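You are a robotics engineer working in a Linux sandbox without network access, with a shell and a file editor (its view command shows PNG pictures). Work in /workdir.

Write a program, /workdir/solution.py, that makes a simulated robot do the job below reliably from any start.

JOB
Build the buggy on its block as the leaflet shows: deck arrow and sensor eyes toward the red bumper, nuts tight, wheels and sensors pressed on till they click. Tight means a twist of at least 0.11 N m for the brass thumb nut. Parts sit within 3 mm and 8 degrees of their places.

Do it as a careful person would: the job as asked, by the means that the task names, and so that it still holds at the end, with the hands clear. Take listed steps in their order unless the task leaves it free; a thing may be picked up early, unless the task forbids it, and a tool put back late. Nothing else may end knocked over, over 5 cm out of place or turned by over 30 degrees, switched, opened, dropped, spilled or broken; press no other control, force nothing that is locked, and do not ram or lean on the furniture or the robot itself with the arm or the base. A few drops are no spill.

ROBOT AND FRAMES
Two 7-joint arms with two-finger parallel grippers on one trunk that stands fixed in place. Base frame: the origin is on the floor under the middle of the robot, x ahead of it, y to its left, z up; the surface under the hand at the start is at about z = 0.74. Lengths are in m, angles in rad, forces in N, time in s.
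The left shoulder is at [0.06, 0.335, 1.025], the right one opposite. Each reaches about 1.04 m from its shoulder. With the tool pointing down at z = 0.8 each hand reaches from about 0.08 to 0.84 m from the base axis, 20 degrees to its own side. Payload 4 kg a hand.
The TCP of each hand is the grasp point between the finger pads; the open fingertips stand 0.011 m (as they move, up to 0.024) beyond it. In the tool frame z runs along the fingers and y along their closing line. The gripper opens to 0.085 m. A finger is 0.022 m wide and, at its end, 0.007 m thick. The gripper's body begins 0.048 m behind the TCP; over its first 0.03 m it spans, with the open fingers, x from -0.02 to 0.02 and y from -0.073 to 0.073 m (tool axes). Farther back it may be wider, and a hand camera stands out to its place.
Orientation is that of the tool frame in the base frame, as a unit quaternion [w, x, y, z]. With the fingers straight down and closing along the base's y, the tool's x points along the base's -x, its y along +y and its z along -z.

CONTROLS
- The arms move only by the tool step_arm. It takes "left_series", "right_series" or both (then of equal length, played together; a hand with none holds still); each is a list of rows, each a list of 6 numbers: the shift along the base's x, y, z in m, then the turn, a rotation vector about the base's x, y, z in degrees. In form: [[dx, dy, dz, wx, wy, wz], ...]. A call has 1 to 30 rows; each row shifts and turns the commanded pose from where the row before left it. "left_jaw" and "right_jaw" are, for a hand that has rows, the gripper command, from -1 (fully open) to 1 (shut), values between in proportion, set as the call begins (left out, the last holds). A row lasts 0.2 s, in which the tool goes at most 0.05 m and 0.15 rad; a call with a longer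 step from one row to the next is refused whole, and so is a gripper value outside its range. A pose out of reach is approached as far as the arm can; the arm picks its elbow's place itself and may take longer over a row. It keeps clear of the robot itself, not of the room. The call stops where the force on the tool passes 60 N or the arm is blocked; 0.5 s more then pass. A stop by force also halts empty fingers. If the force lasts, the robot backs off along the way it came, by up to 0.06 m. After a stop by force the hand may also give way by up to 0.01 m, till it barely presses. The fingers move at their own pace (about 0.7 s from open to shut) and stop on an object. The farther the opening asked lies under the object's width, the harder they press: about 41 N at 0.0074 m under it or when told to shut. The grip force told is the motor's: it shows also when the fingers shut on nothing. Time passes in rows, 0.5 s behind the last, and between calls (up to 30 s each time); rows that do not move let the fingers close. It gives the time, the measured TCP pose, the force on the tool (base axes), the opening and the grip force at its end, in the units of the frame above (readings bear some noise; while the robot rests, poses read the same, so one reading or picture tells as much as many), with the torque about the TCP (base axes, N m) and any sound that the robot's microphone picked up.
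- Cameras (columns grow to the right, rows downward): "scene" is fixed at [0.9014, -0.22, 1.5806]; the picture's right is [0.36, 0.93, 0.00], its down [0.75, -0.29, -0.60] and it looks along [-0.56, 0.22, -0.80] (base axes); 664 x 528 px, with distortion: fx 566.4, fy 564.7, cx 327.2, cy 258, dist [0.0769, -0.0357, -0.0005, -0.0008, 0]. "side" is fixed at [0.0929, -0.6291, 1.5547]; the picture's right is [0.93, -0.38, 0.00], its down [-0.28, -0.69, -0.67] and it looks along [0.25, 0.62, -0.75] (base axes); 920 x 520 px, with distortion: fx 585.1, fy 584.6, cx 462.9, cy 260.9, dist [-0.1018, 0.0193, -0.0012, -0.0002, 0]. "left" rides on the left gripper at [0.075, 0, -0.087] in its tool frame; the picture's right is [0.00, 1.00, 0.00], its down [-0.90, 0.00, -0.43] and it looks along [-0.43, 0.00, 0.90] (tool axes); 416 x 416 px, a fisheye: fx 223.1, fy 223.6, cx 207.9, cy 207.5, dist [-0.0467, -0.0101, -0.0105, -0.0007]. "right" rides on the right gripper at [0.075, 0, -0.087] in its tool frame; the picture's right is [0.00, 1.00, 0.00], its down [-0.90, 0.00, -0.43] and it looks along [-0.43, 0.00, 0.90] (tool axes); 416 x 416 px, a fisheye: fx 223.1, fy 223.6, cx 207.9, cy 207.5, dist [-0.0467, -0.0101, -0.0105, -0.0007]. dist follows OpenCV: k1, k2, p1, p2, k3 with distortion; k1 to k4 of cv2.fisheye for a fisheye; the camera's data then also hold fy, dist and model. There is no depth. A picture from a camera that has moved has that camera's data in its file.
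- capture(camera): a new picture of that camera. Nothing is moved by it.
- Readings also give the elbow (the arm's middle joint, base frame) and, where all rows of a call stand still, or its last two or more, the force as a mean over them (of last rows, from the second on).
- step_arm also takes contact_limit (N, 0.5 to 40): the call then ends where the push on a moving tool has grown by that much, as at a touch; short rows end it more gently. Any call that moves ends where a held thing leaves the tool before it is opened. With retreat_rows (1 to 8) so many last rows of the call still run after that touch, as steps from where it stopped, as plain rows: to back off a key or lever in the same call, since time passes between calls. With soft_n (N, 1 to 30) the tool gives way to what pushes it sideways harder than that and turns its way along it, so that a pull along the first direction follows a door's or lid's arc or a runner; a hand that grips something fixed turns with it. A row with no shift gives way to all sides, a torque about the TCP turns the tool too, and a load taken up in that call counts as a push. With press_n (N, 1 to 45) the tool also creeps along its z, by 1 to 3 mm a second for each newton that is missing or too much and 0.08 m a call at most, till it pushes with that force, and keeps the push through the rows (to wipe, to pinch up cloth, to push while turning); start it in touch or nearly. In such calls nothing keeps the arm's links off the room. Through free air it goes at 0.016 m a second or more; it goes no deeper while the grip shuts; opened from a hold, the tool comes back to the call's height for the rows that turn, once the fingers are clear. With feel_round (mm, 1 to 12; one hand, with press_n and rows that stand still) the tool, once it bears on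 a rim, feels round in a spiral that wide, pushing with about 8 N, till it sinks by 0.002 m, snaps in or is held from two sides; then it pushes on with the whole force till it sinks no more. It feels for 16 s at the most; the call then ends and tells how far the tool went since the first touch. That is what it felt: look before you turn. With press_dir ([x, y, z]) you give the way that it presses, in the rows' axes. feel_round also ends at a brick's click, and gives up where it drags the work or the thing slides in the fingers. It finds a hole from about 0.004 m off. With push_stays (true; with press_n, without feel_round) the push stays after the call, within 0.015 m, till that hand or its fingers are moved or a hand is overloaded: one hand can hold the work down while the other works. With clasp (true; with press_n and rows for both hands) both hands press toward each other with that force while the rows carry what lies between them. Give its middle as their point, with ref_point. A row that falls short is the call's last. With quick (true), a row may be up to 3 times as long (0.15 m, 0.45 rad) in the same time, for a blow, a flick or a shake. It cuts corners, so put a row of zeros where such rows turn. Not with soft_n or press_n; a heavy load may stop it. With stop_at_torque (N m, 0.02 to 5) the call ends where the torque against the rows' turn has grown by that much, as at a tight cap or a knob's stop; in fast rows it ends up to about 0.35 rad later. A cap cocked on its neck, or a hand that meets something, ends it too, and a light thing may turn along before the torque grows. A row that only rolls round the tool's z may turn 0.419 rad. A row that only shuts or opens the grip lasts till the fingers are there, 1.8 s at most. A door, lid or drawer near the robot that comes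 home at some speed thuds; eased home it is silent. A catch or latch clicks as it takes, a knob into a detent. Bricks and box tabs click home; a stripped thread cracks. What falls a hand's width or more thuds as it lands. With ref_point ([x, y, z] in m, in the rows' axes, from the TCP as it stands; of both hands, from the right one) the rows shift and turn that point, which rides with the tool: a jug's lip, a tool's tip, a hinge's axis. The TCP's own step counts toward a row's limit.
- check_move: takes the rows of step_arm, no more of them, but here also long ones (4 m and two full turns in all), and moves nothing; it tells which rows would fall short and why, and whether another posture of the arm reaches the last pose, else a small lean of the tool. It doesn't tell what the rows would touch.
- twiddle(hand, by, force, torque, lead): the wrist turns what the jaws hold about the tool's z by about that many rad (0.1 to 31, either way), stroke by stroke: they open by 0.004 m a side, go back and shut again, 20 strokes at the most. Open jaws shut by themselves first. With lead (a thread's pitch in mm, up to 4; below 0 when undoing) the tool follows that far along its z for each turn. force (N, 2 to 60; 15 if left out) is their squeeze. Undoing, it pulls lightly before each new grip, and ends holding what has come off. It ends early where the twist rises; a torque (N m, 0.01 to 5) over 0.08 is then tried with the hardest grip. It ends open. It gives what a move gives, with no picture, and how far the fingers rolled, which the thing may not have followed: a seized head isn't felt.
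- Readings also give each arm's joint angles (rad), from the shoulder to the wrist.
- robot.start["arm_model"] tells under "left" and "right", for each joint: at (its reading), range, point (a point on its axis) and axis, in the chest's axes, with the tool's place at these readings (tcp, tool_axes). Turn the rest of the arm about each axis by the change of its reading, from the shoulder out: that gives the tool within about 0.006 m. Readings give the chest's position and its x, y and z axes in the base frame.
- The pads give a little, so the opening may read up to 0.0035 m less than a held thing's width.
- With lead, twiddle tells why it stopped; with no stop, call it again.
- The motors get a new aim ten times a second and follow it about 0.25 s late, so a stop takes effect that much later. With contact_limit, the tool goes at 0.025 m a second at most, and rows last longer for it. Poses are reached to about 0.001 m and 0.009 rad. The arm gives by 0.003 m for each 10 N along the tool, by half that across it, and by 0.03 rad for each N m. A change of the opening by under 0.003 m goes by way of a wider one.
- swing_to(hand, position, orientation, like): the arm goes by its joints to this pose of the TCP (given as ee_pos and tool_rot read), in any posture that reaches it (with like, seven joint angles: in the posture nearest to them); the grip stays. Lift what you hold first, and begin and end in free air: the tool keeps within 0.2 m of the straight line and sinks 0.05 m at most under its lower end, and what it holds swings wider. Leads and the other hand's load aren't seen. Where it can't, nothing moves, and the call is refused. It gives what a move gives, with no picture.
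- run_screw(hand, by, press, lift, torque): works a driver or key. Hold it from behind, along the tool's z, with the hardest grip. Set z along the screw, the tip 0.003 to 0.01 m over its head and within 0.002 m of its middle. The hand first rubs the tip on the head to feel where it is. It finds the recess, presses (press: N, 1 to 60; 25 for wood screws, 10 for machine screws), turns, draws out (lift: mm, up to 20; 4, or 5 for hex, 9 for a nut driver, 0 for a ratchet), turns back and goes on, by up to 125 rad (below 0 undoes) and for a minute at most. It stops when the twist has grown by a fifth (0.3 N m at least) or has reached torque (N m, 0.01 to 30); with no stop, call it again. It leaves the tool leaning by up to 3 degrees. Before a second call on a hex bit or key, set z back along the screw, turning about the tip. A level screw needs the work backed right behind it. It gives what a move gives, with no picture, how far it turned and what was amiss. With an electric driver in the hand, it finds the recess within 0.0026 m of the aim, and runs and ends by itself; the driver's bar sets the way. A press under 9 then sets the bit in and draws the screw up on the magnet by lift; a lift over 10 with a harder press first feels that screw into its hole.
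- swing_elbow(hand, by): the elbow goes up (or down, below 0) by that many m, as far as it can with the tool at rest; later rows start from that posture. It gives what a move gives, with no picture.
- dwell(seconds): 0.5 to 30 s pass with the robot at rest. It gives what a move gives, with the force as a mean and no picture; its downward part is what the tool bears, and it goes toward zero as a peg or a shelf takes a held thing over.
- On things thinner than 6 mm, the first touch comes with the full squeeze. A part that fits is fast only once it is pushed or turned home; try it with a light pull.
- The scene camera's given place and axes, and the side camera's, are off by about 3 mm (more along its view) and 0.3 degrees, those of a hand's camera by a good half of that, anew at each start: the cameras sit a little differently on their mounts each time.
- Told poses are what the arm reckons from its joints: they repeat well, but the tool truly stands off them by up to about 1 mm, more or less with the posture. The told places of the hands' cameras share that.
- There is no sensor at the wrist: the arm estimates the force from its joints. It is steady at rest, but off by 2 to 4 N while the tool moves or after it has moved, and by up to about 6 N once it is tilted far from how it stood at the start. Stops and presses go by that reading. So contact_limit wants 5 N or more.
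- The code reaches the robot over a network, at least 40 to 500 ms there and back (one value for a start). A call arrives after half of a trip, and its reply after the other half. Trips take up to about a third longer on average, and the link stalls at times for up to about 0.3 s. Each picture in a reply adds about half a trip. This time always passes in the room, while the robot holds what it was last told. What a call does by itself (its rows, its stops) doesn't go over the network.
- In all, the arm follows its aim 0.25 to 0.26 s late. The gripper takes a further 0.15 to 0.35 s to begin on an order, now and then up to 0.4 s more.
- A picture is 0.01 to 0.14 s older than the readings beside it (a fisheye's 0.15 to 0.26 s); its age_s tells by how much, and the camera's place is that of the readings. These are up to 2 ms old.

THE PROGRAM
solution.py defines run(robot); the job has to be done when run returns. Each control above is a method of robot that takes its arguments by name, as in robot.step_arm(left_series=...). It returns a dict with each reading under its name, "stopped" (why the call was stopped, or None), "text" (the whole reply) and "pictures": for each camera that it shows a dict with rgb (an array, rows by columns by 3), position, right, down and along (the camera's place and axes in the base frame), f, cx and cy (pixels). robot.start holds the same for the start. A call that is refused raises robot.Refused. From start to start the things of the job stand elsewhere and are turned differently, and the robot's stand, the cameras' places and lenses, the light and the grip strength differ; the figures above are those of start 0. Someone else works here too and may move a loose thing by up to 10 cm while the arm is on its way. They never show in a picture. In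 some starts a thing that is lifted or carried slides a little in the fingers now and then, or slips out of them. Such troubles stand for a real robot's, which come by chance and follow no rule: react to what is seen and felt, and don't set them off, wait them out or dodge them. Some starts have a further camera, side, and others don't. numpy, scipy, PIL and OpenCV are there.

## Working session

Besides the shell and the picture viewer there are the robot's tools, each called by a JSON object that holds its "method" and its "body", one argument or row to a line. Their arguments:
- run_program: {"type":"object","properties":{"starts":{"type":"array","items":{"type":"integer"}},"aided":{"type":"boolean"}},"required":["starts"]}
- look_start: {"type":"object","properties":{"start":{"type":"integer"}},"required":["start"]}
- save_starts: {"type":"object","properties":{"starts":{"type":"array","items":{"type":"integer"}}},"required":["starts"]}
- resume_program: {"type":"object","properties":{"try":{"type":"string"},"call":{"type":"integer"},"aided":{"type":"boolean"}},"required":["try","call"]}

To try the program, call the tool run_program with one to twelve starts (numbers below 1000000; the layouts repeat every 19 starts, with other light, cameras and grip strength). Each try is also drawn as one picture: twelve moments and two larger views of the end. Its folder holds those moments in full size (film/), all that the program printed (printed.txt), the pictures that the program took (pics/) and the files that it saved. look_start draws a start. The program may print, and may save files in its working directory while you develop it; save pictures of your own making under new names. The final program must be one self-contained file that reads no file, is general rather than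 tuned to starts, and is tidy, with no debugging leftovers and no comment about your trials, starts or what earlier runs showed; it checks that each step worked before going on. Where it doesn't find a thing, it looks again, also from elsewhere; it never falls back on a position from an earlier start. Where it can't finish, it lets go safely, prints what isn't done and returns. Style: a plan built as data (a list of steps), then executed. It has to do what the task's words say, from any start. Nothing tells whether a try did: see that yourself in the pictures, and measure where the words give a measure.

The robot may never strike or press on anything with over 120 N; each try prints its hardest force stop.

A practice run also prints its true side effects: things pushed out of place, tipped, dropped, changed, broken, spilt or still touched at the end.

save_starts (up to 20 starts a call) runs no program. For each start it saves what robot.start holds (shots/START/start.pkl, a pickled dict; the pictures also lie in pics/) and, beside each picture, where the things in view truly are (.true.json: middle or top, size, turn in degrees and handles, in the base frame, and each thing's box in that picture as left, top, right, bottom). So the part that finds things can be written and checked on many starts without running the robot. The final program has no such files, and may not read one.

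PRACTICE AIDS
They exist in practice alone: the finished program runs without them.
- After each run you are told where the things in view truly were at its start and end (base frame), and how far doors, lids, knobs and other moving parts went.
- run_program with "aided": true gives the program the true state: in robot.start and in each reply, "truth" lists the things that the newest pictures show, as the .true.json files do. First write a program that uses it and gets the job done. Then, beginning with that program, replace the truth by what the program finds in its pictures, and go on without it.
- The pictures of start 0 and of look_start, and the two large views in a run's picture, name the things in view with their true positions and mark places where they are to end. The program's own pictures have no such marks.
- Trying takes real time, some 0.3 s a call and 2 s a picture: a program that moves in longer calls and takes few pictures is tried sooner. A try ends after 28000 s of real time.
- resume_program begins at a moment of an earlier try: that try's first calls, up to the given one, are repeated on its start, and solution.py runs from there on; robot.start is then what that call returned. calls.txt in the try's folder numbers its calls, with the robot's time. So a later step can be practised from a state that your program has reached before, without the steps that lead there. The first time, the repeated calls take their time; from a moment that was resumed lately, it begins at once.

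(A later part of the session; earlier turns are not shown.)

```bash
cd /workdir && cat src/20_vision.py src/30_hand.py
```

```text
# ---------------------------------------------------------------- seeing

NEUTRAL = ("black", "steel", "white")
MAT_RGB = np.array([100, 125, 110])
# Hue and its tolerance in degrees, and the depth of tint that is too little and enough, from log(r/g) and log(g/b).
HUES = {"red": (-8, 16, 0.2, 0.35), "orange": (40, 12, 0.2, 0.33), "wood": (62, 12, 0.1, 0.15),
        "yellow": (84, 12, 0.22, 0.4), "brass": (96, 29, 0.27, 0.36), "glare": (100, 17, 0.07, 0.12),
        "green": (157, 14, 0.1, 0.17), "blue": (-140, 20, 0.12, 0.22), "navy": (-120, 20, 0.14, 0.25),
        "purple": (-57, 14, 0.14, 0.25)}


def colour_match(rgb, colour):
    """How much each pixel looks like a colour of the kit, from 0 to 1."""
    r, g, b = np.log(rgb + 6).transpose(2, 0, 1)
    tint, light = (r - g - 0.02) + 1j * (g - b - 0.02), np.maximum(np.maximum(r, g), b)
    neutral = ramp(np.abs(tint), 0.155, 0.09)

    def tinted(name):
        hue, tolerance, little, enough = HUES[name]
        off = np.abs(wrapped(np.degrees(np.angle(tint)) - hue))
        return ramp(off, tolerance + 7, tolerance) * ramp(np.abs(tint), little, enough) * ramp(light, 3, 3.5)

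    if colour == "bore":
        return ramp(cv2.morphologyEx(light, cv2.MORPH_BLACKHAT, np.ones((17, 17))), 0.1, 0.35)
    if colour == "bright":
        return neutral * ramp(light, 4.6, 5) * ramp(cv2.morphologyEx(light, cv2.MORPH_TOPHAT, np.ones((21, 21))), 0.06, 0.2)
    if colour in NEUTRAL:
        return neutral * {"white": ramp(light, 4.2, 4.8), "black": ramp(light, 5.2, 4.8), "steel": 1}[colour]
    if colour == "brass":
        return np.maximum(tinted("brass"), tinted("glare") * ramp(light, 5.05, 5.2))
    return tinted(colour)


class View:
    """A hand camera's picture, the camera's pose, and the solids that hide part of what it shows."""

    def __init__(self, picture, mount=np.eye(4), hiders=()):
        axes = np.stack([picture["right"], picture["down"], picture["along"]], 1)
        self.told = pose(picture["position"], Rotation.from_matrix(axes).as_matrix())
        self.frame = self.told @ mount
        self.focal = np.array([picture["f"], picture["fy"]])
        self.centre = np.array([picture["cx"], picture["cy"]])
        self.lens = np.asarray(picture["dist"], float)[:4]
        self.rgb = np.asarray(picture["rgb"], np.float32)
        self.hiders = list(hiders)
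        self.balance = np.ones(3, np.float32)
        self.maps = {}

    @property
    def eye(self):
        return self.frame[:3, 3]

    def project(self, points):
        local = (points - self.eye) @ self.frame[:3, :3]
        radius = np.hypot(local[..., 0], local[..., 1]) + 1e-12
        angle = np.minimum(np.arctan2(radius, local[..., 2]), 1.3)
        bent = angle * np.polyval([*self.lens[::-1], 1], angle ** 2)
        return self.centre + self.focal * local[..., :2] * (bent / radius)[..., None]

    def rays(self, pixels):
        flat = ((np.asarray(pixels, float) - self.centre) / self.focal).reshape(-1, 1, 2)
        flat = cv2.fisheye.undistortPoints(flat, np.eye(3), self.lens).reshape(-1, 2)
        return unit(np.c_[flat, np.ones(len(flat))]) @ self.frame[:3, :3].T

    def on_level(self, pixels, height):
        rays = self.rays(pixels)
        return self.eye + rays * ((height - self.eye[2]) / np.minimum(rays[:, 2], -0.05))[:, None]

    def behind(self, solids):
        """The same view, with more that hides."""
        result = copy(self)
        result.hiders = self.hiders + list(solids)
        return result

    def shows(self, points):
        """Which of these points lie in the picture with nothing known in front of them."""
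        pixels = self.project(points)
        inside = (np.abs(pixels - self.centre) < 0.97 * self.centre).all(1)
        inside &= np.linalg.norm((pixels - self.centre) / self.focal, axis=1) < 0.97
        depth = first_hit(self.hiders, self.eye, unit(points - self.eye))[0]
        return inside & (depth > np.linalg.norm(points - self.eye, axis=1) - 0.5 * MM)

    def likeness(self, colours):
        """How much each pixel looks like a colour, or like one of several."""
        if colours not in self.maps:
            self.maps[colours] = (
                np.max([self.likeness(colour) for colour in colours], axis=0) if isinstance(colours, tuple)
                else colour_match(cv2.GaussianBlur(self.rgb, (0, 0), 0.6) * self.balance, colours).astype(np.float32))
        return self.maps[colours]

    def mat_balance(self):
        """The gains that give the green mat its known colour in this picture."""
        r, g, b = np.log(cv2.GaussianBlur(self.rgb, (0, 0), 1.5) + 6).transpose(2, 0, 1)
        mat = (2 * g - r - b > 0.2) & (g > r + 0.03) & (g > b - 0.02) & (g > 3.7)
        return (MAT_RGB / np.median(self.rgb[mat], 0)).astype(np.float32) if mat.sum() > 3000 else None


def sample(image, pixels):
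    pixels = pixels.astype(np.float32)
    return cv2.remap(image, pixels[..., 0], pixels[..., 1], cv2.INTER_LINEAR, borderMode=cv2.BORDER_REPLICATE)


def visible_edges(view, solids, frame, colour, spacing=2.5):
    """Points on the model's edges that the view should show, some pixels apart, in the model's frame.

    With them come their tangents, and whether the model's key colour begins (1) or ends (-1) across each.
    """
    eye = carry(inverse(frame), view.eye)
    pixel = np.linalg.norm(eye) / view.focal[0]
    found = [solid.edges(eye, spacing * pixel) for solid in solids if not solid.vague]
    points, tangents = (np.vstack(part) for part in zip(*found))
    rays = unit(points - eye)
    clear = first_hit(solids, eye, rays)[0] > np.linalg.norm(points - eye, axis=1) - 0.3 * MM
    clear &= np.linalg.norm(np.cross(rays, tangents), axis=1) > 0.25
    points, tangents, rays = points[clear], tangents[clear], rays[clear]
    across = unit(np.cross(rays, tangents))
    colours = np.array([solid.colour for solid in solids] + ["nothing"])
    sides, keep = [], np.ones(len(points), bool)
    for side in (-1, 1):
        _, near, face = first_hit(solids, eye, unit(rays + side * across * 0.2 / view.focal[0]))
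        _, farther, _ = first_hit(solids, eye, unit(rays + side * across * 1.5 / view.focal[0]))
        keep &= (colours[near] == colours[farther]) & view.shows(carry(frame, points + side * across * 3 * pixel))
        sides.append((colours[near], np.where(near < 0, 0, face)))
    (before, face_before), (after, face_after) = sides
    keep &= (before != after) | (face_before != face_after)
    change = np.isin(after, colour).astype(int) - np.isin(before, colour)
    change[(before == "bore") | (after == "bore")] = 0
    return points[keep], tangents[keep], across[keep], change[keep], (before == after)[keep]


def find_edges(view, frame, edges, colour, reach):
    """Searches across each model edge: its pixel, the way across, how far off the real edge is, and how clear."""
    points, tangents, across, change, crease = edges
    pixels = view.project(carry(frame, points))
    along = unit(view.project(carry(frame, points + 1e-4 * tangents)) - pixels)
    normals = along[:, ::-1] * [1, -1]
    normals *= np.sign(((view.project(carry(frame, points + 1e-4 * across)) - pixels) * normals).sum(1))[:, None]
    offsets = np.arange(-np.ceil(reach) - 2, np.ceil(reach) + 2.1, 0.5)
    lines = pixels[:, None] + offsets[:, None] * normals[:, None]
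    profile = sum(sample(view.rgb, lines + k * along[:, None]) for k in (-0.8, 0, 0.8)) / 3
    key = sample(view.likeness(colour), lines)
    slope = np.linalg.norm(profile[:, 5:-1] + profile[:, 4:-2] - profile[:, 2:-4] - profile[:, 1:-5], axis=2)
    contrast = slope / (profile[:, 3:-3].sum(2) + 60)
    agreement = np.where(change[:, None] == 0, 0.6, 0.3 + 1.2 * change[:, None] * (key[:, 6:] - key[:, :-6]))
    strength = ramp(contrast, 0.05, 0.35) * np.clip(agreement, 0.02, 1) * np.where(crease, 0.5, 1)[:, None]
    peak = (slope[:, 1:-1] >= slope[:, :-2]) & (slope[:, 1:-1] > slope[:, 2:])
    offsets = offsets[4:-4]
    merit = peak * strength[:, 1:-1] * np.exp(-(offsets / reach) ** 2)
    row, best = np.arange(len(points)), merit.argmax(1)
    left, middle, right = (slope[row, best + k] for k in range(3))
    fraction = np.clip(0.25 * (left - right) / np.minimum(left - 2 * middle + right, -1e-6), -0.25, 0.25)
    return pixels, normals, offsets[best] + fraction, strength[row, best + 1] * peak[row, best]


@dataclass
class Fit:
    frame: np.ndarray
    support: float      # the share of the expected edges that the pictures bear out
    count: int


def scales(spread):
    return np.r_[np.array(spread[:3]) * MM, np.radians(spread[3:])]


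def fit(views, solids, colour, start, spread, reach=6, axes=np.eye(3)):
    """Fits a model's pose to the views. Spread tells how far it may shift along, and turn about, the axes."""
    frame, basis = start, np.kron(np.eye(2), axes) * scales(spread)
    state, support, count = np.zeros(6), 0.0, 0
    for width in [w for w in (16, 11, 8, 6, 4, 3, 2) if w <= reach] + [1.5, 1.2]:
        seen = [(view, visible_edges(view, solids, frame, colour)) for view in views]
        seen = [(view, edges) for view, edges in seen if len(edges[0])]
        count = sum(len(edges[0]) for _, edges in seen)
        if count < 8:
            return Fit(frame, 0.0, count)
        worth = sum((np.where(edges[3] == 0, 0.6, 1) * np.where(edges[4], 0.5, 1)).sum() for _, edges in seen)
        for _ in range(2):
            rows, trials = [], [nudged(frame, 0.01 * step) for step in basis.T]
            for view, edges in seen:
                pixels, normals, miss, weight = find_edges(view, frame, edges, colour, width)
                moved = view.project(np.array([carry(trial, edges[0]) for trial in trials]))
                rows.append((((moved - pixels) * normals).sum(2).T / 0.01, miss, weight))
            slopes, misses, weights = (np.concatenate(part) for part in zip(*rows))
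            step = np.zeros(6)
            for scale in np.array([0.8, 0.5, 0.35, 0.3]) * width:
                trust = weights / (1 + ((misses - slopes @ step) / scale) ** 2) / max(0.5, 0.3 * width) ** 2
                step = np.linalg.solve(slopes.T * trust @ slopes + np.eye(6), slopes.T * trust @ misses - state)
            state += step
            frame = nudged(start, basis @ state)
            support = (weights * np.exp(-((misses - slopes @ step) / 0.9) ** 2)).sum() / worth
    return Fit(frame, support, count)


def fit_mount(views, frames):
    """How the camera truly sits on the hand, from where views turned different ways each saw the same thing."""
    def split(state):
        return (nudged(frames[0], state[:6] * scales((10, 10, 10, 0.3, 0.3, 5))),
                nudged(np.eye(4), state[6:] * scales((1.5, 1.5, 2.5, 0.2, 0.2, 0.2))))

    def misfit(state):
        thing, mount = split(state)
        errors = [difference(view.told @ mount @ inverse(view.frame) @ frame, thing) for view, frame in zip(views, frames)]
        return np.r_[np.ravel(errors / scales((0.3, 0.3, 0.4, 0.3, 0.3, 0.1))), state]

    return split(least_squares(misfit, np.zeros(12), loss="soft_l1", f_scale=2).x)


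def slide(views, solids, colour, start, reach, step, plane=(X, Y)):
    """Slides a model over a plane to where its key colour's borders suit the views best: the pose and the merit."""
    ticks = np.arange(-(reach // step), reach // step + 1) * step * MM
    shifts = np.stack(np.meshgrid(ticks, ticks), -1).reshape(-1, 1, 2) @ np.array(plane)
    merit, count = np.zeros(len(shifts)), 0
    for view in views:
        points, _, across, change, _ = visible_edges(view, solids, start, colour, spacing=4)
        width = max(0.7 * step * MM, 1.5 * np.linalg.norm(start[:3, 3] - view.eye) / view.focal[0])
        points, across = points[change != 0], (across * change[:, None] * width)[change != 0]
        if len(points):
            inside, outside = (sample(view.likeness(colour), view.project(carry(start, points + side * across) + shifts))
                               for side in SIDES)
            merit, count = merit + (inside - outside).sum(1), count + len(points)
    return shifted(start, shifts[merit.argmax(), 0]), merit.max() / max(count, 1)


def cover(views, solids, colours, frame):
    """How well the colours suit the model: those within its outline are its own, and those just outside aren't."""
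    inside, outside, solids = {colour: [] for colour in (*colours, "bore")}, [], placed(solids, frame)
    for view in views:
        outline = view.project(corners(solids))
        step = max(0.7, np.ptp(outline, axis=0).max() / 50)
        ticks = [np.arange(low, high, step) for low, high in zip(outline.min(0) - 6 * step, outline.max(0) + 6 * step)]
        pixels = np.stack(np.meshgrid(*ticks), -1)
        rays = view.rays(pixels)
        depth, index, _ = first_hit(solids, view.eye, rays)
        depth[index < 0] = np.linalg.norm(frame[:3, 3] - view.eye) + 0.05
        clear = view.shows(view.eye + rays * depth[:, None]).reshape(pixels.shape[:2])
        index = index.reshape(pixels.shape[:2])
        for i, solid in enumerate(solids):
            if solid.colour in inside:
                inside[solid.colour].extend(sample(view.likeness(solid.colour), pixels)[clear & (index == i)])
        away = cv2.distanceTransform((index < 0).astype(np.uint8), cv2.DIST_L2, 3)
        outside.extend(sample(view.likeness(colours), pixels)[clear & (away * step > 1.5) & (away < 5.5)])
    bores = inside.pop("bore")
    shares = [sum(matches) / max(len(matches), 10) for matches in inside.values()]
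    suits = np.average(shares, weights=[len(matches) ** 0.5 + 1e-6 for matches in inside.values()])
    return (suits - sum(outside) / max(len(outside), 10)) * (0.5 + 0.5 * (sum(bores) + 7) / (len(bores) + 10))


def marking(views, solids, mark, frame):
    """How much the views speak for a model's grey or black mark being there (above zero) or against it."""
    total, spots = 0.0, carry(frame, mark.skin(1.2 * MM))
    alike = placed([solid for solid in solids if solid is not mark and solid.colour in NEUTRAL], frame)
    for view in views:
        shown = spots[view.behind(placed(solids, frame)).shows(spots)]
        shown = shown[first_hit([solid.grown(0.7 * MM) for solid in alike], view.eye, unit(shown - view.eye))[1] < 0]
        if len(shown):
            total += (sample(view.likeness(mark.colour), view.project(shown)[None]) - 0.3).sum()
        total += sum(boring(view.behind(placed(solids, frame)), bore.moved(frame)) for bore in solids if bore.colour == "bore")
    return total


def boring(view, bore):
    """How much a view speaks for a bore, darker than all of its rim, or against it."""
    ring = np.array([spin[:, 0] for spin in ROUND]) * bore.half[0]
    hole, rim = (carry(bore.frame, ring * share) for share in (0.3, 1.55))
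    if angle_between(bore.frame[:3, 2], view.eye - bore.frame[:3, 3]) > 55 or not view.shows(rim).all():
        return 0
    dark, light = (np.log(sample(view.rgb, view.project(points)[None]).mean(2) + 6) for points in (hole, rim))
    return 100 * np.clip(np.percentile(light, 15) - dark.mean() - 0.1, -0.2, 0.3)

# ---------------------------------------------------------------- moving

STILL = [0.0] * 6
UPPER_ARM, FOREARM, WRIST_TO_TCP = 0.421, 0.314, 0.31
CAMERA_PLACE = np.array([0.075, 0, -0.0875])
ELBOW_UP = [0, 0.26, 0, 1.66, 0, 1.22, 0]
FAST, SLOW, CREEP = 45 * MM, 15 * MM, 2 * MM      # lengths of a row


class Trouble(Exception):
    """A step didn't work; it may work when tried anew."""


class Lost(Trouble):
    """A part isn't where it should be; it is likely near the point."""

    def __init__(self, message, point):
        super().__init__(message)
        self.point = point


def tool_rotation(yaw, lean=(0, 0, 0)):
    """Fingers down, turned by yaw degrees, then leant by a rotation vector in degrees."""
    return Rotation.from_rotvec(np.radians(lean)).as_matrix() @ turn(Z, yaw) @ DOWN


def yaw_and_lean(rotation):
    lean = swing(-Z, rotation[:, 2])
    return yaw_of(lean.T @ rotation @ DOWN), np.degrees(rotvec(lean))


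def as_row(step):
    return [*map(float, step[:3]), *map(float, np.degrees(step[3:]))]


class Hand:
    """One arm with its gripper and camera."""

    def __init__(self, robot, name):
        self.robot, self.name, self.reading = robot, name, robot.start
        self.side = 1 if name == "left" else -1
        model = robot.start["arm_model"][name]
        self.shoulder = np.array(robot.start["chest position"]) + model["point"][1]
        self.roll_sign = -np.sign(np.dot(model["axis"][6], np.array(model["tool_axes"])[:, 2]))
        self.aim = self.tool
        self.mount, self.balance = np.eye(4), np.ones(3, np.float32)
        self.misplacings = []   # how far the camera's told places were from those that follow from the tool's
        self.load = None        # the part that it holds, with its frame in that of the tool
        self.load_width = 0.0
        self.clicked = False    # whether a snap has sounded, with no pop after it
        self.parked = False
        self.refused = []       # poses that turned out not to work

    @property
    def tool(self):
        w, x, y, z = self.reading[self.name + "_tool_rot"]
        return pose(self.reading[self.name + "_ee_pos"], Rotation.from_quat([x, y, z, w]).as_matrix())

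    @property
    def opening(self):
        return self.reading[self.name + "_grip_width"]

    @property
    def force(self):
        return np.array(self.reading[self.name + "_ft_force"])

    @property
    def joints(self):
        return np.array(self.reading[self.name + "_joint angles"])

    def solids(self):
        """The gripper and its load in the tool frame."""
        return gripper(self.opening) + (self.load.solids if self.load else [])

    def posture(self, tools):
        """With the elbow up: the wrist's distance from the shoulder, its bend, and its roll from mid-range."""
        to_wrist = tools[..., :3, 3] - WRIST_TO_TCP * tools[..., :3, 2] - self.shoulder
        span, way = np.linalg.norm(to_wrist, axis=-1), unit(to_wrist)
        along = np.clip((span ** 2 + FOREARM ** 2 - UPPER_ARM ** 2) / (2 * span * FOREARM), -1, 1)[..., None]
        forearm = along * way - np.sqrt(1 - along ** 2) * unit(Z - way * way[..., 2:])
        x, y, z = np.einsum("...i,...ij->j...", forearm, tools[..., :3, :3])
        return span, np.degrees(np.arctan2(np.hypot(x, y), z)), np.degrees(np.arctan2(y, x))

    def strain(self, tools):
        """How awkward poses are for the arm: 0 is easy, and from 10 on they are likely out of reach."""
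        span, bend, roll = self.posture(tools)
        lean = np.degrees(np.arccos(np.clip(-tools[..., 2, 2], -1, 1)))
        across = -self.side * tools[..., 1, 3] + 0.7 * np.maximum(0.45 - tools[..., 0, 3], 0)
        strain = (10 * ramp(span, 0.33, 0.245) ** 2 + 10 * ramp(span, 0.62, 0.728) ** 2 + 10 * ramp(bend, 90, 118) ** 2
                  + 5 * ramp(bend, 30, 5) ** 2 + 10 * ramp(np.abs(roll), 110, 185) ** 2 + (roll / 180) ** 2
                  + 6 * ramp(across, 0.15, 0.45) + (lean / 30) ** 2 + 50 * ((lean > 63) | (span > 0.735) | (span < 0.23) | (bend > 122)))
        for refused in self.refused:
            strain += 20 * ((np.linalg.norm(tools[..., :3, 3] - refused[:3, 3], axis=-1) < 0.07)
                            & ((tools[..., :3, :3] * refused[:3, :3]).sum((-1, -2)) > 2.85))
        return strain

    def route(self, waypoints):
        """Poses close together through the waypoints, with the wrist rolling the way that its range allows."""
        here, roll = self.aim, np.degrees(self.roll_sign * self.joints[6])
        poses = [here]
        for goal, step in waypoints:
            (yaw, lean), (goal_yaw, goal_lean) = yaw_and_lean(here[:3, :3]), yaw_and_lean(goal[:3, :3])
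            by, goal_roll = wrapped(goal_yaw - yaw), self.posture(goal)[2]
            if abs(by) > 20 or distance(goal, here) > 0.1:
                by += 360 * np.round((goal_roll - roll - by) / 360)
                roll = goal_roll
            count = max(distance(goal, here) / step, (abs(by) + np.linalg.norm(goal_lean - lean)) / 8.2)
            count = int(np.ceil(count + 1e-6))
            for k in np.arange(1, count + 1) / count:
                poses.append(pose(here[:3, 3] + k * (goal[:3, 3] - here[:3, 3]),
                                  tool_rotation(yaw + k * by, lean + k * (goal_lean - lean))))
            here = goal
        return poses

    @staticmethod
    def rows(poses):
        return [as_row(difference(after, before)) for before, after in zip(poses, poses[1:])]

    def can_follow(self, *goals):
        """Asks the robot whether the arm gets through these poses."""
        poses = self.route([(goal, FAST) for goal in goals])
        picks = np.unique(np.linspace(0, len(poses) - 1, 30).round().astype(int))
        try:
            reply = self.robot.check_move(**{self.name + "_series": self.rows([poses[i] for i in picks])})
        except self.robot.Refused:
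            return False
        return "fall short" not in reply["text"]

    def call(self, control, **arguments):
        self.parked = False
        self.reading = getattr(self.robot, control)(**arguments)
        for sound in re.findall(r"snap|click|pop", "".join(re.findall(r"heard:.*", self.reading["text"]))):
            self.clicked = sound != "pop"
        if self.load and self.opening < self.load_width - 4 * MM:
            lost, self.load, self.aim = self.load, None, self.tool
            raise Lost(f"the {lost.kind.name} slipped out of the fingers", carry(self.tool, lost.middle))
        return self.reading

    def play(self, rows, opening=None, **options):
        """Runs rows, and tells whether they ran to their end."""
        if opening is not None:
            options[self.name + "_jaw"] = float(np.clip(1 - 2 * opening / FULL_OPENING, -1, 1))
        for first in range(0, len(rows), 30):
            self.call("step_arm", **{self.name + "_series": rows[first:first + 30]}, **options)
            for row in rows[first:first + 30]:
                self.aim = nudged(self.aim, np.r_[row[:3], np.radians(row[3:])])
            off = difference(self.tool, self.aim)
            astray = np.linalg.norm(off[:3]) > (4 + options.get("contact_limit", 0) / 3) * MM or np.linalg.norm(off[3:]) > 0.04
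            if self.reading["stopped"] or astray or "press_n" in options:
                self.aim = self.tool
            if self.reading["stopped"] or astray:
                return False
        return True

    def move(self, *waypoints, opening=None, rest=0, **options):
        """Goes through waypoints, each a pose and the length of a row on the way to it."""
        arrived = self.play(self.rows(self.route(waypoints)) + [STILL] * rest, opening, **options)
        if not options:
            self.aim = nudged(self.aim, 0.4 * difference(self.tool, self.aim))
        return arrived

    def shift(self, by, step, **options):
        return self.move((shifted(self.aim, by), step), **options)

    def set_opening(self, opening):
        self.play([STILL], opening)

    def touch(self, goal, step=CREEP, limit=6):
        """Goes toward a pose till it meets something, and tells whether it did."""
        return not self.move((goal, step), contact_limit=limit)

    def roll(self, degrees, opening=None, position=None):
        """Sets the fingers, turns clockwise about them as a screw is tightened, then goes to a position near by."""
        count = int(abs(degrees) // 20) + 1
        rows = [STILL] * 3 * (opening is not None) + [as_row(np.r_[0, 0, 0, self.aim[:3, 2] * np.radians(degrees) / count])] * count
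        return self.play(rows + ([] if position is None else [as_row(np.r_[position - self.aim[:3, 3], 0, 0, 0])]), opening)

    def unfold(self, goal):
        """Goes to a pose in free air by the joints, which brings the elbow back up."""
        x, y, z, w = Rotation.from_matrix(goal[:3, :3]).as_quat()
        try:
            self.call("swing_to", hand=self.name, position=goal[:3, 3].tolist(), orientation=[w, x, y, z], like=ELBOW_UP)
        except self.robot.Refused:
            return
        self.aim = goal if distance(goal, self.tool) < 4 * MM else self.tool

    def look(self, hiders=()):
        picture = self.robot.capture(camera=self.name)["pictures"][self.name]
        self.misplacings.append(picture["position"] - carry(self.tool, CAMERA_PLACE))
        picture = {**picture, "position": picture["position"] - np.mean(self.misplacings, 0)}
        view = View(picture, self.mount, placed(gripper(self.opening)[:-2], self.tool) + list(hiders))
        view.balance = self.balance
        return view
```

```bash
cd /workdir && cat src/40_bench.py src/45_steps.py
```

```text
# ---------------------------------------------------------------- what lies where

TABLE_HEIGHT = 0.74
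# How far a fit may move a part from its guess: in mm along x, y and z, and in degrees about them.
LYING, LEANING, FREE = (3, 3, 0.05, 0.05, 0.05, 8), (3, 3, 0.5, 2, 2, 8), (4, 4, 4, 12, 12, 12)
# The ratings from which a part is worth a closer look, counts as seen from afar and from close by, and is where expected.
LIKELY, PLAIN, FOUND, THERE = 0.17, 0.62, 0.38, 0.27
SEARCH_MARGIN = 0.2           # how far beyond the mat parts are sought
ALIKE = [NEUTRAL, ("bright", "white", "steel"), ("blue", "navy"), ("yellow", "brass", "wood"), ("red", "pink")]


@dataclass(eq=False)
class Part:
    kind: Kind
    frame: np.ndarray

    @property
    def solids(self):
        return placed(self.kind.solids, self.frame)

    @property
    def middle(self):
        return carry(self.frame, self.kind.middle)


def nearest_views(views, point, count):
    """The views that show a point best: from near, and not at the rim of the picture."""
    def poorness(view):
        return np.linalg.norm(point - view.eye) * (1 + ramp(angle_between(point - view.eye, view.frame[:3, 2]), 38, 52))

    return sorted((view for view in views if view.shows(point[None])[0]), key=poorness)[:count]


def level_grid(low, high, step, height):
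    xs, ys = np.meshgrid(np.arange(low[0], high[0], step), np.arange(low[1], high[1], step), indexing="ij")
    return np.stack([xs, ys, np.full(xs.shape, height)], -1)


def evidence(views, colours, points, known=()):
    """How much each point of a grid has these colours, over the views in which nothing known accounts for that."""
    flat = points.reshape(-1, 3)
    alike = set(colours).union(*(group for group in ALIKE if set(group) & set(colours)))
    misleading = [solid.grown(3 * MM) for solid in known if solid.colour in alike]
    total, weights = np.zeros(len(flat)), np.full(len(flat), 1 / 0.45 ** 3)
    for view in views:
        ranges = np.linalg.norm(flat - view.eye, axis=1)
        seen = np.flatnonzero(ranges < 2 * (view.eye[2] - flat[:, 2]))
        seen = seen[view.behind(known).shows(flat[seen])]
        seen = seen[first_hit(misleading, view.eye, unit(flat[seen] - view.eye))[1] < 0]
        total[seen] += sample(view.likeness(colours), view.project(points)).ravel()[seen] / ranges[seen] ** 3
        weights[seen] += 1 / ranges[seen] ** 3
    return (total / weights).reshape(points.shape[:2]).astype(np.float32)


def sureness(kind, frame, views):
    """How much more the views speak for a part's mark being where this frame has it than where its flipped twin does."""
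    return marking(views, kind.solids, kind.mark, frame) - marking(views, kind.solids, kind.mark, frame @ kind.flip)


def right_way_round(kind, frame, views):
    return frame @ kind.flip if frame is not None and kind.mark and sureness(kind, frame, views) < -2 else frame


def find_chassis(views):
    """The frame of the chassis, with x toward its red bumper; None if the views don't show it."""
    points = level_grid((0.15, -0.6), (0.85, 0.6), 5 * MM, TABLE_HEIGHT + 35 * MM)
    blue = cv2.GaussianBlur(evidence(views, ("blue",), points), (0, 0), 7)
    point = points[np.unravel_index(blue.argmax(), blue.shape)]
    views, plate = nearest_views(views, point, 2), CHASSIS[:1]
    rough, _ = max((slide(views, plate, "blue", pose(point, turn(Z, yaw)), 42, 6) for yaw in range(0, 180, 5)),
                   key=lambda pair: pair[1])
    rough = slide(views, plate, "blue", rough, 6, 2)[0]
    ends = [fit(views, CHASSIS, "blue", rough @ pose(rotation=turn(Z, yaw)), (5, 5, 0.05, 0.05, 0.05, 3), 2).frame
            for yaw in (0, 180)]
    best = max(ends, key=lambda frame: cover(views, CHASSIS[1:2], ("red",), frame))
    return best if cover(views, CHASSIS, ("blue",), best) > 0.55 and cover(views, CHASSIS[1:2], ("red",), best) > 0.05 else None


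class Bench:
    """The mat, the leaflet, the buggy so far and the loose parts."""

    def __init__(self, chassis):
        self.chassis = chassis
        self.mat = chassis @ inverse(BLOCK)
        self.leaflet = []
        self.mounted = {}       # for each step its part, with its frame in that of the chassis
        self.loose = []

    @property
    def table_height(self):
        return self.mat[2, 3] - 8 * MM

    def floors(self):
        return placed(MAT, self.mat) + [Solid(pose((0.5, 0, self.table_height - 0.05)), np.array([1, 1, 0.05]), False)]

    def mat_rim(self):
        points = carry(self.mat, MAT[0].edges(Z, 3 * MM)[0])
        return points[points[:, 2] > self.mat[2, 3] - 0.1 * MM] - MM * Z

    def buggy(self, without=None):
        """Its solids in the frame of the chassis."""
        return CHASSIS + [solid for part in self.mounted.values() if part is not without for solid in part.solids]

    def solids(self, *without):
        loose = [solid for part in self.loose if part not in without for solid in part.solids]
        return placed(HOLDERS, self.mat) + self.leaflet + placed(self.buggy(*without[:1]), self.chassis) + loose

    def seat(self, step):
        """Where a step's part belongs, given how the part that carries it sits."""
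        if step.on is None:
            return self.chassis @ step.seat
        return self.chassis @ self.mounted[step.on].frame @ inverse(step.on.seat) @ step.seat

    def way(self, step):
        return self.chassis[:3, :3] @ step.way

    def ground(self, points):
        """The height of the mat, the table, the deck's rails or the buggy under each point."""
        plates = [solid for solid in self.buggy() if not solid.is_round]
        eye, flat = np.array([0.5, 0, 100.0]), points.reshape(-1, 3)
        rays = unit(flat - eye)
        depth = first_hit(placed(plates, self.chassis) + placed(RAILS, self.mat) + self.floors(), eye, rays)[0]
        return (eye[2] + depth * rays[:, 2]).reshape(points.shape[:-1])

    def lying(self, kind, point, rotation):
        """The frame of a part that lies flat, turned like this, on what is under it at the point."""
        frame = pose(point - rotation @ kind.middle, rotation)
        skin = carry(frame, kind.skin)
        return shifted(frame, Z * (self.ground(point + 0.6 * (skin[::7] - point)).max() - skin[:, 2].min()))

    def bridging(self, kind, point, rotation):
        """Its frames, one for each near edge of the mat, if it has tipped over that edge onto the table."""
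        frames, local = [], carry(inverse(self.mat), point)
        for axis in (0, 1):
            if -0.3 * kind.size < abs(local[axis]) - MAT[0].half[axis] < kind.size:
                edge, options = np.cross(Z, self.mat[:3, axis] * np.sign(local[axis])), []
                for tilt in range(6, 37, 3):
                    frame = pose(point - turn(edge, tilt) @ rotation @ kind.middle, turn(edge, tilt) @ rotation)
                    skin = carry(frame, kind.skin)
                    options.append(shifted(frame, Z * (self.ground(skin) - skin[:, 2]).max()))
                frames.append(min(options, key=lambda frame: carry(frame, kind.middle)[2]))
        return frames

    def sightings(self, kind, views, known):
        """Spots with the colour of a kind and about its size, the likeliest first."""
        step, reach = max(2 * MM, kind.size / 12), np.abs(self.mat[:3, :3]) @ MAT[0].half + SEARCH_MARGIN
        eyes = np.array([view.eye for view in views])
        points = level_grid(np.maximum(eyes.min(0) - 0.25, self.mat[:3, 3] - reach),
                            np.minimum(eyes.max(0) + 0.25, self.mat[:3, 3] + reach), step, self.table_height)
        points[..., 2] = self.ground(points)
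        table = evidence(views, ("wood", "green", "blue", "orange"), points)
        on_table, spots = ramp(cv2.GaussianBlur(table, (0, 0), 1.5 * kind.size / step), 0.15, 0.3), []
        for colour, height in kind.clues:
            found = evidence(views, (colour,), points + height * MM * Z, known)
            inner, outer = (cv2.GaussianBlur(found, (0, 0), share * kind.size / step) for share in (0.4, 1.0))
            merit = (inner - outer) * on_table
            peaks = (merit == cv2.dilate(merit, np.ones((7, 7)))) & (merit > 0.05)
            spots += zip(merit[peaks], points[peaks] + min(0.4 * kind.size, 25 * MM) * Z)
        spots = [point for _, point in sorted(spots, key=lambda spot: -spot[0])]
        return [point for i, point in enumerate(spots) if all(np.linalg.norm(point - better) > 0.6 * kind.size for better in spots[:i])]

    def refit(self, kind, frame, views, spread, reach, axes=np.eye(3)):
        """Fits a part near a frame, and rates the fit by its edges and its colours from 0 to about 1."""
        result = fit(views, kind.solids, kind.colours, frame, spread, reach, axes)
        suits = cover(views, kind.solids, kind.colours, result.frame) if result.support else 0
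        return result.frame, np.sqrt(max(suits, 0) * result.support / 0.7)

    def identify(self, kind, point, views):
        """The frame in which a part best explains what the views show near a point, and its rating."""
        best, step = (None, 0.0), max(1.5, kind.size / MM / 10)
        for rank, rest in enumerate(kind.rests):
            on_end = kind.is_round and abs(rest[2, 2]) > 0.999
            yaws = [0] if on_end else range(0, 360 if len(kind.turns) in (1, len(ROUND)) else 180, 15)
            guesses = [self.lying(kind, point, self.mat[:3, :3] @ turn(Z, yaw) @ rest) for yaw in yaws]
            slid = [slide(views, kind.solids, kind.colours, guess, 6 * step, step) for guess in guesses]
            for guess, _ in sorted(slid, key=lambda pair: -pair[1])[:2]:
                middle, rotation = carry(guess, kind.middle), guess[:3, :3]
                poses = [(self.lying(kind, middle, rotation), LYING, 0)]
                poses += [(frame, LEANING, 0.04) for frame in self.bridging(kind, middle, rotation)]
                for frame, spread, doubt in poses:
                    frame = slide(views, kind.solids, kind.colours, frame, 3 * step, step)[0]
                    frame, rating = self.refit(kind, frame, views, spread, 4)
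                    best = max(best, (frame, rating - doubt - 0.08 * (rank >= kind.usual)), key=lambda pair: pair[1])
            if best[1] > 0.7 and rank + 1 >= kind.usual:
                break
        return right_way_round(kind, best[0], views), best[1]

    def scrutinise(self, kind, point, views):
        """Like identify, but for close views from several sides, which also tell of a part that lies askew."""
        frame, rating = self.identify(kind, point, views)
        if frame is None:
            return frame, rating
        best, middle = (frame, rating + 0.06), carry(frame, kind.middle)
        for tilt, axis in [(0, X)] + [(tilt, axis) for tilt in (25, -25, 45, -45) for axis in frame[:3, :3].T if abs(axis[2]) < 0.8]:
            if tilt and best[1] > 0.75:
                break
            start = pose(middle, turn(axis, tilt)) @ shifted(frame, -middle)
            for plane in ((X, Y), (X, Z), (Y, Z)):
                start = slide(views, kind.solids, kind.colours, start, 8, 2, plane)[0]
            best = max(best, self.refit(kind, start, views, FREE, 8), key=lambda pair: pair[1])
        return right_way_round(kind, best[0], views), best[1]

    def add(self, kind, frame):
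        """Notes a loose part; a round one is taken to be spun so that its y lies level."""
        if kind.is_round:
            axis = frame[:3, 2] * (-1 if len(kind.turns) > len(ROUND) and frame[2, 2] < 0 else 1)
            level = unit(np.cross(Z, axis) if abs(axis[2]) < 0.99 else np.cross(axis, self.mat[:3, 0]))
            frame = pose(frame[:3, 3], np.stack([np.cross(level, axis), level, axis], 1))
        self.loose.append(Part(kind, frame))

    def is_taken(self, point):
        """Whether a known loose part is there."""
        return any(solid.gap(point[None])[0] < 2 * MM for part in self.loose for solid in part.solids)

    def candidates(self, kind, views, count):
        """Frames with their ratings, the best first, in which the views may show so many more parts of a kind."""
        known, found = self.solids(), []
        hidden = [view.behind(known) for view in views]
        for point in self.sightings(kind, views, known)[:count + 8]:
            close = nearest_views(hidden, point + 3 * MM * Z, 3)
            if close and all(np.linalg.norm(point - carry(frame, kind.middle)) > kind.size for frame, rating in found if rating > 0.4):
                found.append(self.identify(kind, point, close))
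            if sum(rating > PLAIN for _, rating in found) >= count:
                break
        return sorted((pair for pair in found if pair[1] > LIKELY), key=lambda pair: -pair[1])

    def track(self, views):
        """Updates where the buggy stands, and tells whether the views agree with that."""
        loose = [solid for part in self.loose for solid in part.solids]
        views, buggy, colours = [view.behind(loose) for view in views], self.buggy(), ("blue", "orange")
        result = fit(views, buggy, colours, self.chassis, (2, 2, 0.05, 0.05, 0.05, 1.5), 4)
        if result.count < 100:
            return True
        if result.support < 0.3:
            start, _ = max((slide(views, buggy, colours, self.chassis @ pose(rotation=turn(Z, yaw)), 30, 3) for yaw in range(-12, 13, 2)),
                           key=lambda pair: pair[1])
            result = max(result, fit(views, buggy, colours, start, (3, 3, 0.05, 0.05, 0.05, 2), 8), key=lambda option: option.support)
        DEBUG("track", result.support, result.count)
        if result.support > 0.2:
            self.chassis = pose((*result.frame[:2, 3], self.chassis[2, 3]), turn(Z, yaw_of(result.frame)))
        return result.support > 0.2

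    def in_place(self, step, views):
        """The frame of a step's part on the chassis if the views show it in its seat, or else None."""
        kind, seat, others = KINDS[step.kind], self.seat(step), self.solids(self.mounted.get(step))
        views = [view.behind(others) for view in views]
        frame, rating = self.refit(kind, seat, views, (1.5, 1.5, 0.7, 1, 1, 1.5), 4)
        frame = kind.alike(frame, seat)
        DEBUG("in place? " + step.title, difference(frame, seat), rating)
        if rating > THERE and within(frame, seat, *((3, 8) if step.action != "lay" else (2.2, 1.5 if step.kind == "deck" else 5))):
            return inverse(self.chassis) @ frame
        return None

    def free_spots(self, part, count):
        """Level spots with room for a part and the fingers, away from the buggy, the nearest first."""
        points = level_grid((0.28, -0.5), (0.62, 0.38), 0.02, self.mat[2, 3] + 4 * MM).reshape(-1, 3)
        room = np.min([solid.gap(points) for solid in self.solids(part)], axis=0) - part.kind.size
        to_rim = np.abs((np.abs(carry(inverse(self.mat), points)) - MAT[0].half)[:, :2].max(1)) - part.kind.size
        by_buggy = (np.abs(carry(inverse(self.chassis), points))[:, :2] < np.array([0.12, 0.11]) + part.kind.size).all(1)
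        points = points[(room > 22 * MM) & (to_rim > 4 * MM) & ~by_buggy]
        return sorted(points, key=lambda point: np.linalg.norm(point - part.middle))[:3 * count:3]

    def find_leaflet(self, views):
        """Looks for the leaflet beyond the mat; its pictures of parts would mislead, and the hands must miss it."""
        start = self.mat[:3, 3] + [0.26, 0, -8 * MM]
        rough, _ = max((slide(views, LEAFLET, "white", pose(start, turn(Z, yaw)), 300, 20) for yaw in range(-24, 25, 8)),
                       key=lambda pair: pair[1])
        close, merit = max((slide(views, LEAFLET, "white", rough @ pose(rotation=turn(Z, yaw)), 30, 6) for yaw in (-3, 0, 3)),
                           key=lambda pair: pair[1])
        if merit > 0.4:
            frame = fit(views, LEAFLET, "white", close, (10, 10, 0.5, 0.1, 0.1, 3), 8).frame
            self.leaflet = placed(LEAFLET + LEAFLET_STAND, frame)
        return merit


def DEBUG(*a):
    pass


# ---------------------------------------------------------------- the plan

@dataclass(eq=False)
class Step:
    action: str                 # the method of the builder that does it
    title: str
    kind: str = None
    seat: np.ndarray = None     # where the part belongs, in the frame of the chassis
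    depth: float = 0            # how many mm it goes from first meeting its seat till it is home
    way: tuple = (0, 0, -1)     # the way that it goes there
    on: "Step" = None           # the step that brought the part which it sits on, or works on
    covers: list = field(default_factory=list)


CORNERS = [(a, b, f"{end} {side}") for a, end in zip(SIDES, ("front", "rear")) for b, side in zip(SIDES, ("left", "right"))]

LAY_BATTERY = Step("lay", "battery", "battery", pose_mm(0, 0, 9.5), 6)
LAY_MOTORS = [Step("lay", f"{name} motor", "motor", pose_mm(40.45 * a, 40.5 * b, 11, np.diag([a, b, a * b])), 6)
              for a, b, name in CORNERS]
LAY_SPACERS = [Step("lay", f"{name} spacer", "spacer", pose_mm(86 * a, 36 * b, 11.5), 31.5) for a, b, name in CORNERS]
LAY_DECK = Step("lay", "deck", "deck", pose_mm(0, 0, 27), 8.5)
START_NUTS = [Step("screw_on", f"{name} nut", "nut", pose_mm(86 * a, 36 * b, 32), 4.5) for a, b, name in CORNERS]
CLICK_WHEELS = [Step("click", f"{name} wheel", "wheel", pose_mm(61.55 * a, 68.5 * b, 11, turn(X, 90 * b)), 9.5, (0, -b, 0), motor)
                for (a, b, name), motor in zip(CORNERS, LAY_MOTORS)]
CLICK_SENSORS = [Step("click", "sonar", "sonar", pose_mm(78.3, 0, 34.8), 6.5, on=LAY_DECK),
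                 Step("click", "scanner", "scanner", pose_mm(-18, 0, 53), 9, on=LAY_DECK)]

PLAN = [
    Step("prepare", "finding the kit"),
    LAY_BATTERY, *LAY_MOTORS, *LAY_SPACERS,
    Step("check", "check before the deck goes on", covers=[LAY_BATTERY, *LAY_MOTORS, *LAY_SPACERS]),
    LAY_DECK,
    *[step for nut in START_NUTS for step in (nut, Step("tighten", f"tightening the {nut.title}", on=nut))],
    Step("centre", "setting the buggy straight for its wheels"),
    *CLICK_WHEELS,
    Step("centre", "setting the buggy straight on its block"),
    *CLICK_SENSORS,
    Step("check", "last check", covers=[*START_NUTS, *CLICK_WHEELS, *CLICK_SENSORS]),
]
SEARCH_ORDER = ("deck", "motor", "battery", "wheel", "scanner", "sonar", "nut", "spacer")
```

```bash
cd /workdir && cat src/50_planning.py
```

```text
# ---------------------------------------------------------------- choosing grips and ways

HOVER = 45 * MM
RELEASE = 2.5 * MM      # how far each finger draws back from a part that it lets go
EASY = 13               # the cost of a transfer above which the part is better laid down elsewhere first
HEADROOM = 50 * MM      # over the table, for a hand that passes where something may have been put
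# Bare spots on the deck that lie well over the block, so that a push there doesn't tip the buggy.
HOLDING_SPOTS = [(-52, 0, 27), (-68, 0, 27), *[(x, y * b, 27) for x, y in ((71, 16), (35, 28), (3, 22)) for b in SIDES]]


class Room:
    """What a hand must keep clear of, between some places."""

    def __init__(self, bench, solids, *places):
        places = np.array([place[:3, 3] for place in places])
        skins = [solid.skin(max(3 * MM, solid.half.min() / 4)) for solid in solids if solid not in bench.leaflet]
        points = np.vstack(skins + [bench.mat_rim()])
        self.points = points[((points > places.min(0) - 0.3) & (points < places.max(0) + 0.3)).all(1)]
        self.slabs = [floor.grown(-MM) for floor in bench.floors()] + [sheet.grown(12 * MM) for sheet in bench.leaflet]

    def gap(self, solids, frames):
        """How near a body comes to anything in any of its frames; all beyond 2 cm counts as that much."""
        points, gap = corners(solids), 0.02
        low, high = points.min(0) - gap, points.max(0) + gap
        for frame in frames:
            near = carry(inverse(frame), self.points)
            near = near[((near > low) & (near < high)).all(1)]
            gap = min(gap, *(slab.gap(carry(frame, points)).min() for slab in self.slabs),
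                      *(solid.gap(near).min() for solid in solids if len(near)))
            if gap < 0:
                break
        return gap

    def crowding(self, solids, frames):
        gap = self.gap(solids, frames)
        return 10 * ramp(gap, 3 * MM, 0) ** 2 + 50 * (gap < 0)

    def placing_cost(self, width, entry):
        """What it costs a tool pose to bring a part of that width along an entry, let it go and leave."""
        shut, loose = gripper(width), gripper(width + 2 * RELEASE)

        def cost(tool):
            leaving = self.crowding(loose, [tool, backed(tool, 15 * MM), backed(tool, HOVER)])
            return leaving if leaving > 50 else max(leaving, self.crowding(shut, [shifted(tool, -k * entry) for k in (0, 0.5, 1)]))

        return cost


def cheapest(options, costs, extra, bound):
    """The option with the least cost under a bound; the extra cost is only worked out where it could matter."""
    best = None
    for i in np.argsort(costs):
        if costs[i] >= bound:
            break
        cost = costs[i] + extra(options[i])
        if cost < bound:
            best, bound = options[i], cost
    return best, bound


def spun(kind, frames):
    """All frames that give a part the places and looks of these."""
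    return np.concatenate([frame @ np.array([pose(rotation=spin) for spin in kind.turns]) for frame in frames])


@dataclass
class Transfer:
    hand: Hand
    part: Part
    grip: Grip
    margin: float       # between each open finger and the part
    pick: np.ndarray    # poses of the tool
    place: np.ndarray
    cost: float


def plan_transfer(bench, hands, part, goals, entry, grips, bound=25.0, without=None):
    """The easiest hand, grip and poses that take a part to one of the goals, along an entry; None if there is none."""
    others = bench.solids(part, without)
    around, beside = (Room(bench, solids, part.frame) for solids in (others + part.solids, others))
    there = Room(bench, others, *goals)
    starts, ends, options = spun(part.kind, [part.frame]), spun(part.kind, goals), []
    for hand in hands:
        for grip in grips:
            picks, places = starts @ grip.tool, ends @ grip.tool
            pick_costs, place_costs = hand.strain(picks), hand.strain(places)
            own = grip.cost + 0.5 * hand.parked
            options.append((own + pick_costs.min() + place_costs.min(), own, hand, grip, picks, pick_costs, places, place_costs))

    best = None
    for least, own, hand, grip, picks, pick_costs, places, place_costs in sorted(options, key=lambda option: option[0])[:150]:
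        if least >= bound - 0.3:
            break
        place, place_cost = cheapest(places, place_costs, there.placing_cost(grip.width, entry), bound - own - pick_costs.min())
        for margin, haste in ((5 * MM, 0), (3 * MM, 1.5)) if place is not None else ():
            shut, wide = gripper(grip.width), gripper(grip.width + 2 * margin)

            def at_pick(tool):
                cost = beside.crowding(shut, [tool])
                return cost if cost > 50 else max(cost, around.crowding(wide, [tool, backed(tool, 15 * MM), backed(tool, HOVER)]))

            pick, pick_cost = cheapest(picks, pick_costs, at_pick, bound - own - place_cost - haste)
            if pick is not None:
                bound = own + place_cost + haste + pick_cost
                best = Transfer(hand, part, grip, margin, pick, place, bound)
    return best


def resting_frames(bench, part, rest):
    """The frames in which a part could be laid down one way up, on free spots near it."""
    yaws = [0] if part.kind.is_round and abs(rest[2, 2]) > 0.999 else range(0, 360, 30)
    return [bench.lying(part.kind, spot, bench.mat[:3, :3] @ turn(Z, yaw) @ rest) for spot in bench.free_spots(part, 2) for yaw in yaws]


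def handiest(hands, kind, frames, seat):
    """Those of the frames from which a part is about the easiest to take to a seat, with nothing in the way."""
    tools, costs = np.array([grip.tool for grip in kind.grips]), np.array([grip.cost for grip in kind.grips])
    totals = np.full(len(frames), np.inf)
    for hand in hands:
        placing = costs + hand.strain(spun(kind, [seat])[:, None] @ tools).min(0)
        usable = placing < EASY
        if usable.any():
            totals = np.minimum(totals, [(placing[usable] + hand.strain(spun(kind, [frame])[:, None] @ tools[usable])).min() for frame in frames])
    return [frame for frame, total in zip(frames, totals) if min(total, 25) <= totals.min() + 1.5]


def plan_set_down(bench, hand, origin):
    """The pose of the tool that lays its load down: where it came from if that will do, or else on a free spot."""
    part = Part(hand.load.kind, hand.tool @ hand.load.frame)
    for goals in ([origin] if origin is not None else [], *(resting_frames(bench, part, rest) for rest in part.kind.rests)):
        if goals:
            tools = spun(part.kind, goals) @ inverse(hand.load.frame)
            tool, _ = cheapest(tools, hand.strain(tools), Room(bench, bench.solids(), *goals).placing_cost(hand.opening, -20 * MM * Z), 45)
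            if tool is not None:
                return tool
    raise Trouble(f"there is nowhere to lay the {part.kind.name} down")


def easiest(hands, tools):
    """The hand and the one of these poses that suit each other best."""
    return min(((hand, tool) for hand in hands for tool in tools), key=lambda pair: pair[0].strain(pair[1]) + 0.5 * pair[0].parked)


def plan_looks(bench, hands, point, count, back):
    """A hand, and its poses for so many slanted views of a point from different sides, about so far back."""
    room, body, best = Room(bench, bench.solids(), pose(point)), gripper(FULL_OPENING), None
    for hand in hands:
        tools = []
        for yaw in range(0, 360, 20):
            options = [backed(pose(point, tool_rotation(yaw) @ turn(Y, lean)), back + more) for lean in (-20, 0, 20) for more in (0, 0.03)]
            tools += [tool for tool in options if hand.strain(tool) < 5 and room.gap(body, [tool]) > 10 * MM
                      and corners(placed(body[:2], tool))[:, 2].min() > bench.table_height + HEADROOM][:1]
        merit = len(tools) - 3 * hand.parked - sum(hand.strain(tool) for tool in tools) / 5
        if tools and (best is None or merit > best[0]):
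            best = merit, hand, sorted(tools, key=lambda tool: hand.posture(tool)[2])
    if best is None:
        return None, []
    _, hand, tools = best
    tools = [tools[round(k * (len(tools) - 1))] for k in (np.linspace(0.1, 0.9, count) if count > 1 else [0.5])]
    return hand, tools if hand.posture(hand.aim)[2] < 0 else tools[::-1]


def clear_way(bench, hand, goal, opening, extra):
    """Waypoints up, across and down to a goal, no higher than the hand and its load need to pass over everything."""
    room, body = Room(bench, bench.solids() + extra, hand.aim, goal), hand.solids() + gripper(opening)[:10]
    lowest = max(hand.aim[2, 3], goal[2, 3])
    if distance(hand.aim, goal) > 0.06:
        hanging = max(end[2, 3] - corners(placed(body, end))[:, 2].min() for end in (hand.aim, goal))
        lowest = max(lowest, bench.table_height + HEADROOM + hanging)
    for level in np.arange(lowest, 1.1, 15 * MM).tolist() + [1.1]:
        up, over = (shifted(end, (level - end[2, 3]) * Z) for end in (hand.aim, goal))
        if room.gap(body, hand.route([(up, 1), (over, 25 * MM)])[1:]) > 12 * MM:
            break
    return [up, over, goal]


def plan_hold(bench, hand, worker, work):
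    """The pose in which a hand's shut fingers bear on the deck, near the other hand's work but well clear of it."""
    body, tools, levers = gripper(0), [], []
    for spot, yaw, lean, toward in product(np.array(HOLDING_SPOTS) * MM, range(0, 360, 45), (20, 32), (-35, 0, 35)):
        rotation = tool_rotation(yaw, -hand.side * lean * turn(Z, toward)[:, 0])
        tips = corners(body[:2]) @ rotation.T
        tools.append(pose(carry(bench.chassis, spot) - tips[tips[:, 2] < tips[:, 2].min() + MM].mean(0), rotation))
        levers.append(abs(spot[0] - carry(inverse(bench.chassis), work[0][:3, 3])[0]) / 0.05 + abs(spot[1]) / 0.015)
    tools = np.array(tools)
    wrists = tools[:, :3, 3] - WRIST_TO_TCP * tools[:, :3, 2]
    apart = hand.side * (wrists[:, 1] - backed(work[0], WRIST_TO_TCP)[1, 3])
    room = Room(bench, bench.solids(), bench.chassis)
    busy = Room(bench, [solid.grown(10 * MM) for tool in work for solid in placed(worker.solids(), tool)], bench.chassis)

    def crowding(tool):
        cost = 20 * ramp(busy.gap(body, [tool, backed(tool, HOVER)]), 20 * MM, 0) ** 2
        return cost if cost >= 20 else cost + room.crowding(body, [shifted(tool, 4 * MM * Z)])

    tool, _ = cheapest(tools, hand.strain(tools) + 10 * ramp(apart, 0.25, 0.1) + levers, crowding, 20)
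    if tool is None:
        raise Trouble("no hand can hold the buggy down")
    return tool
```

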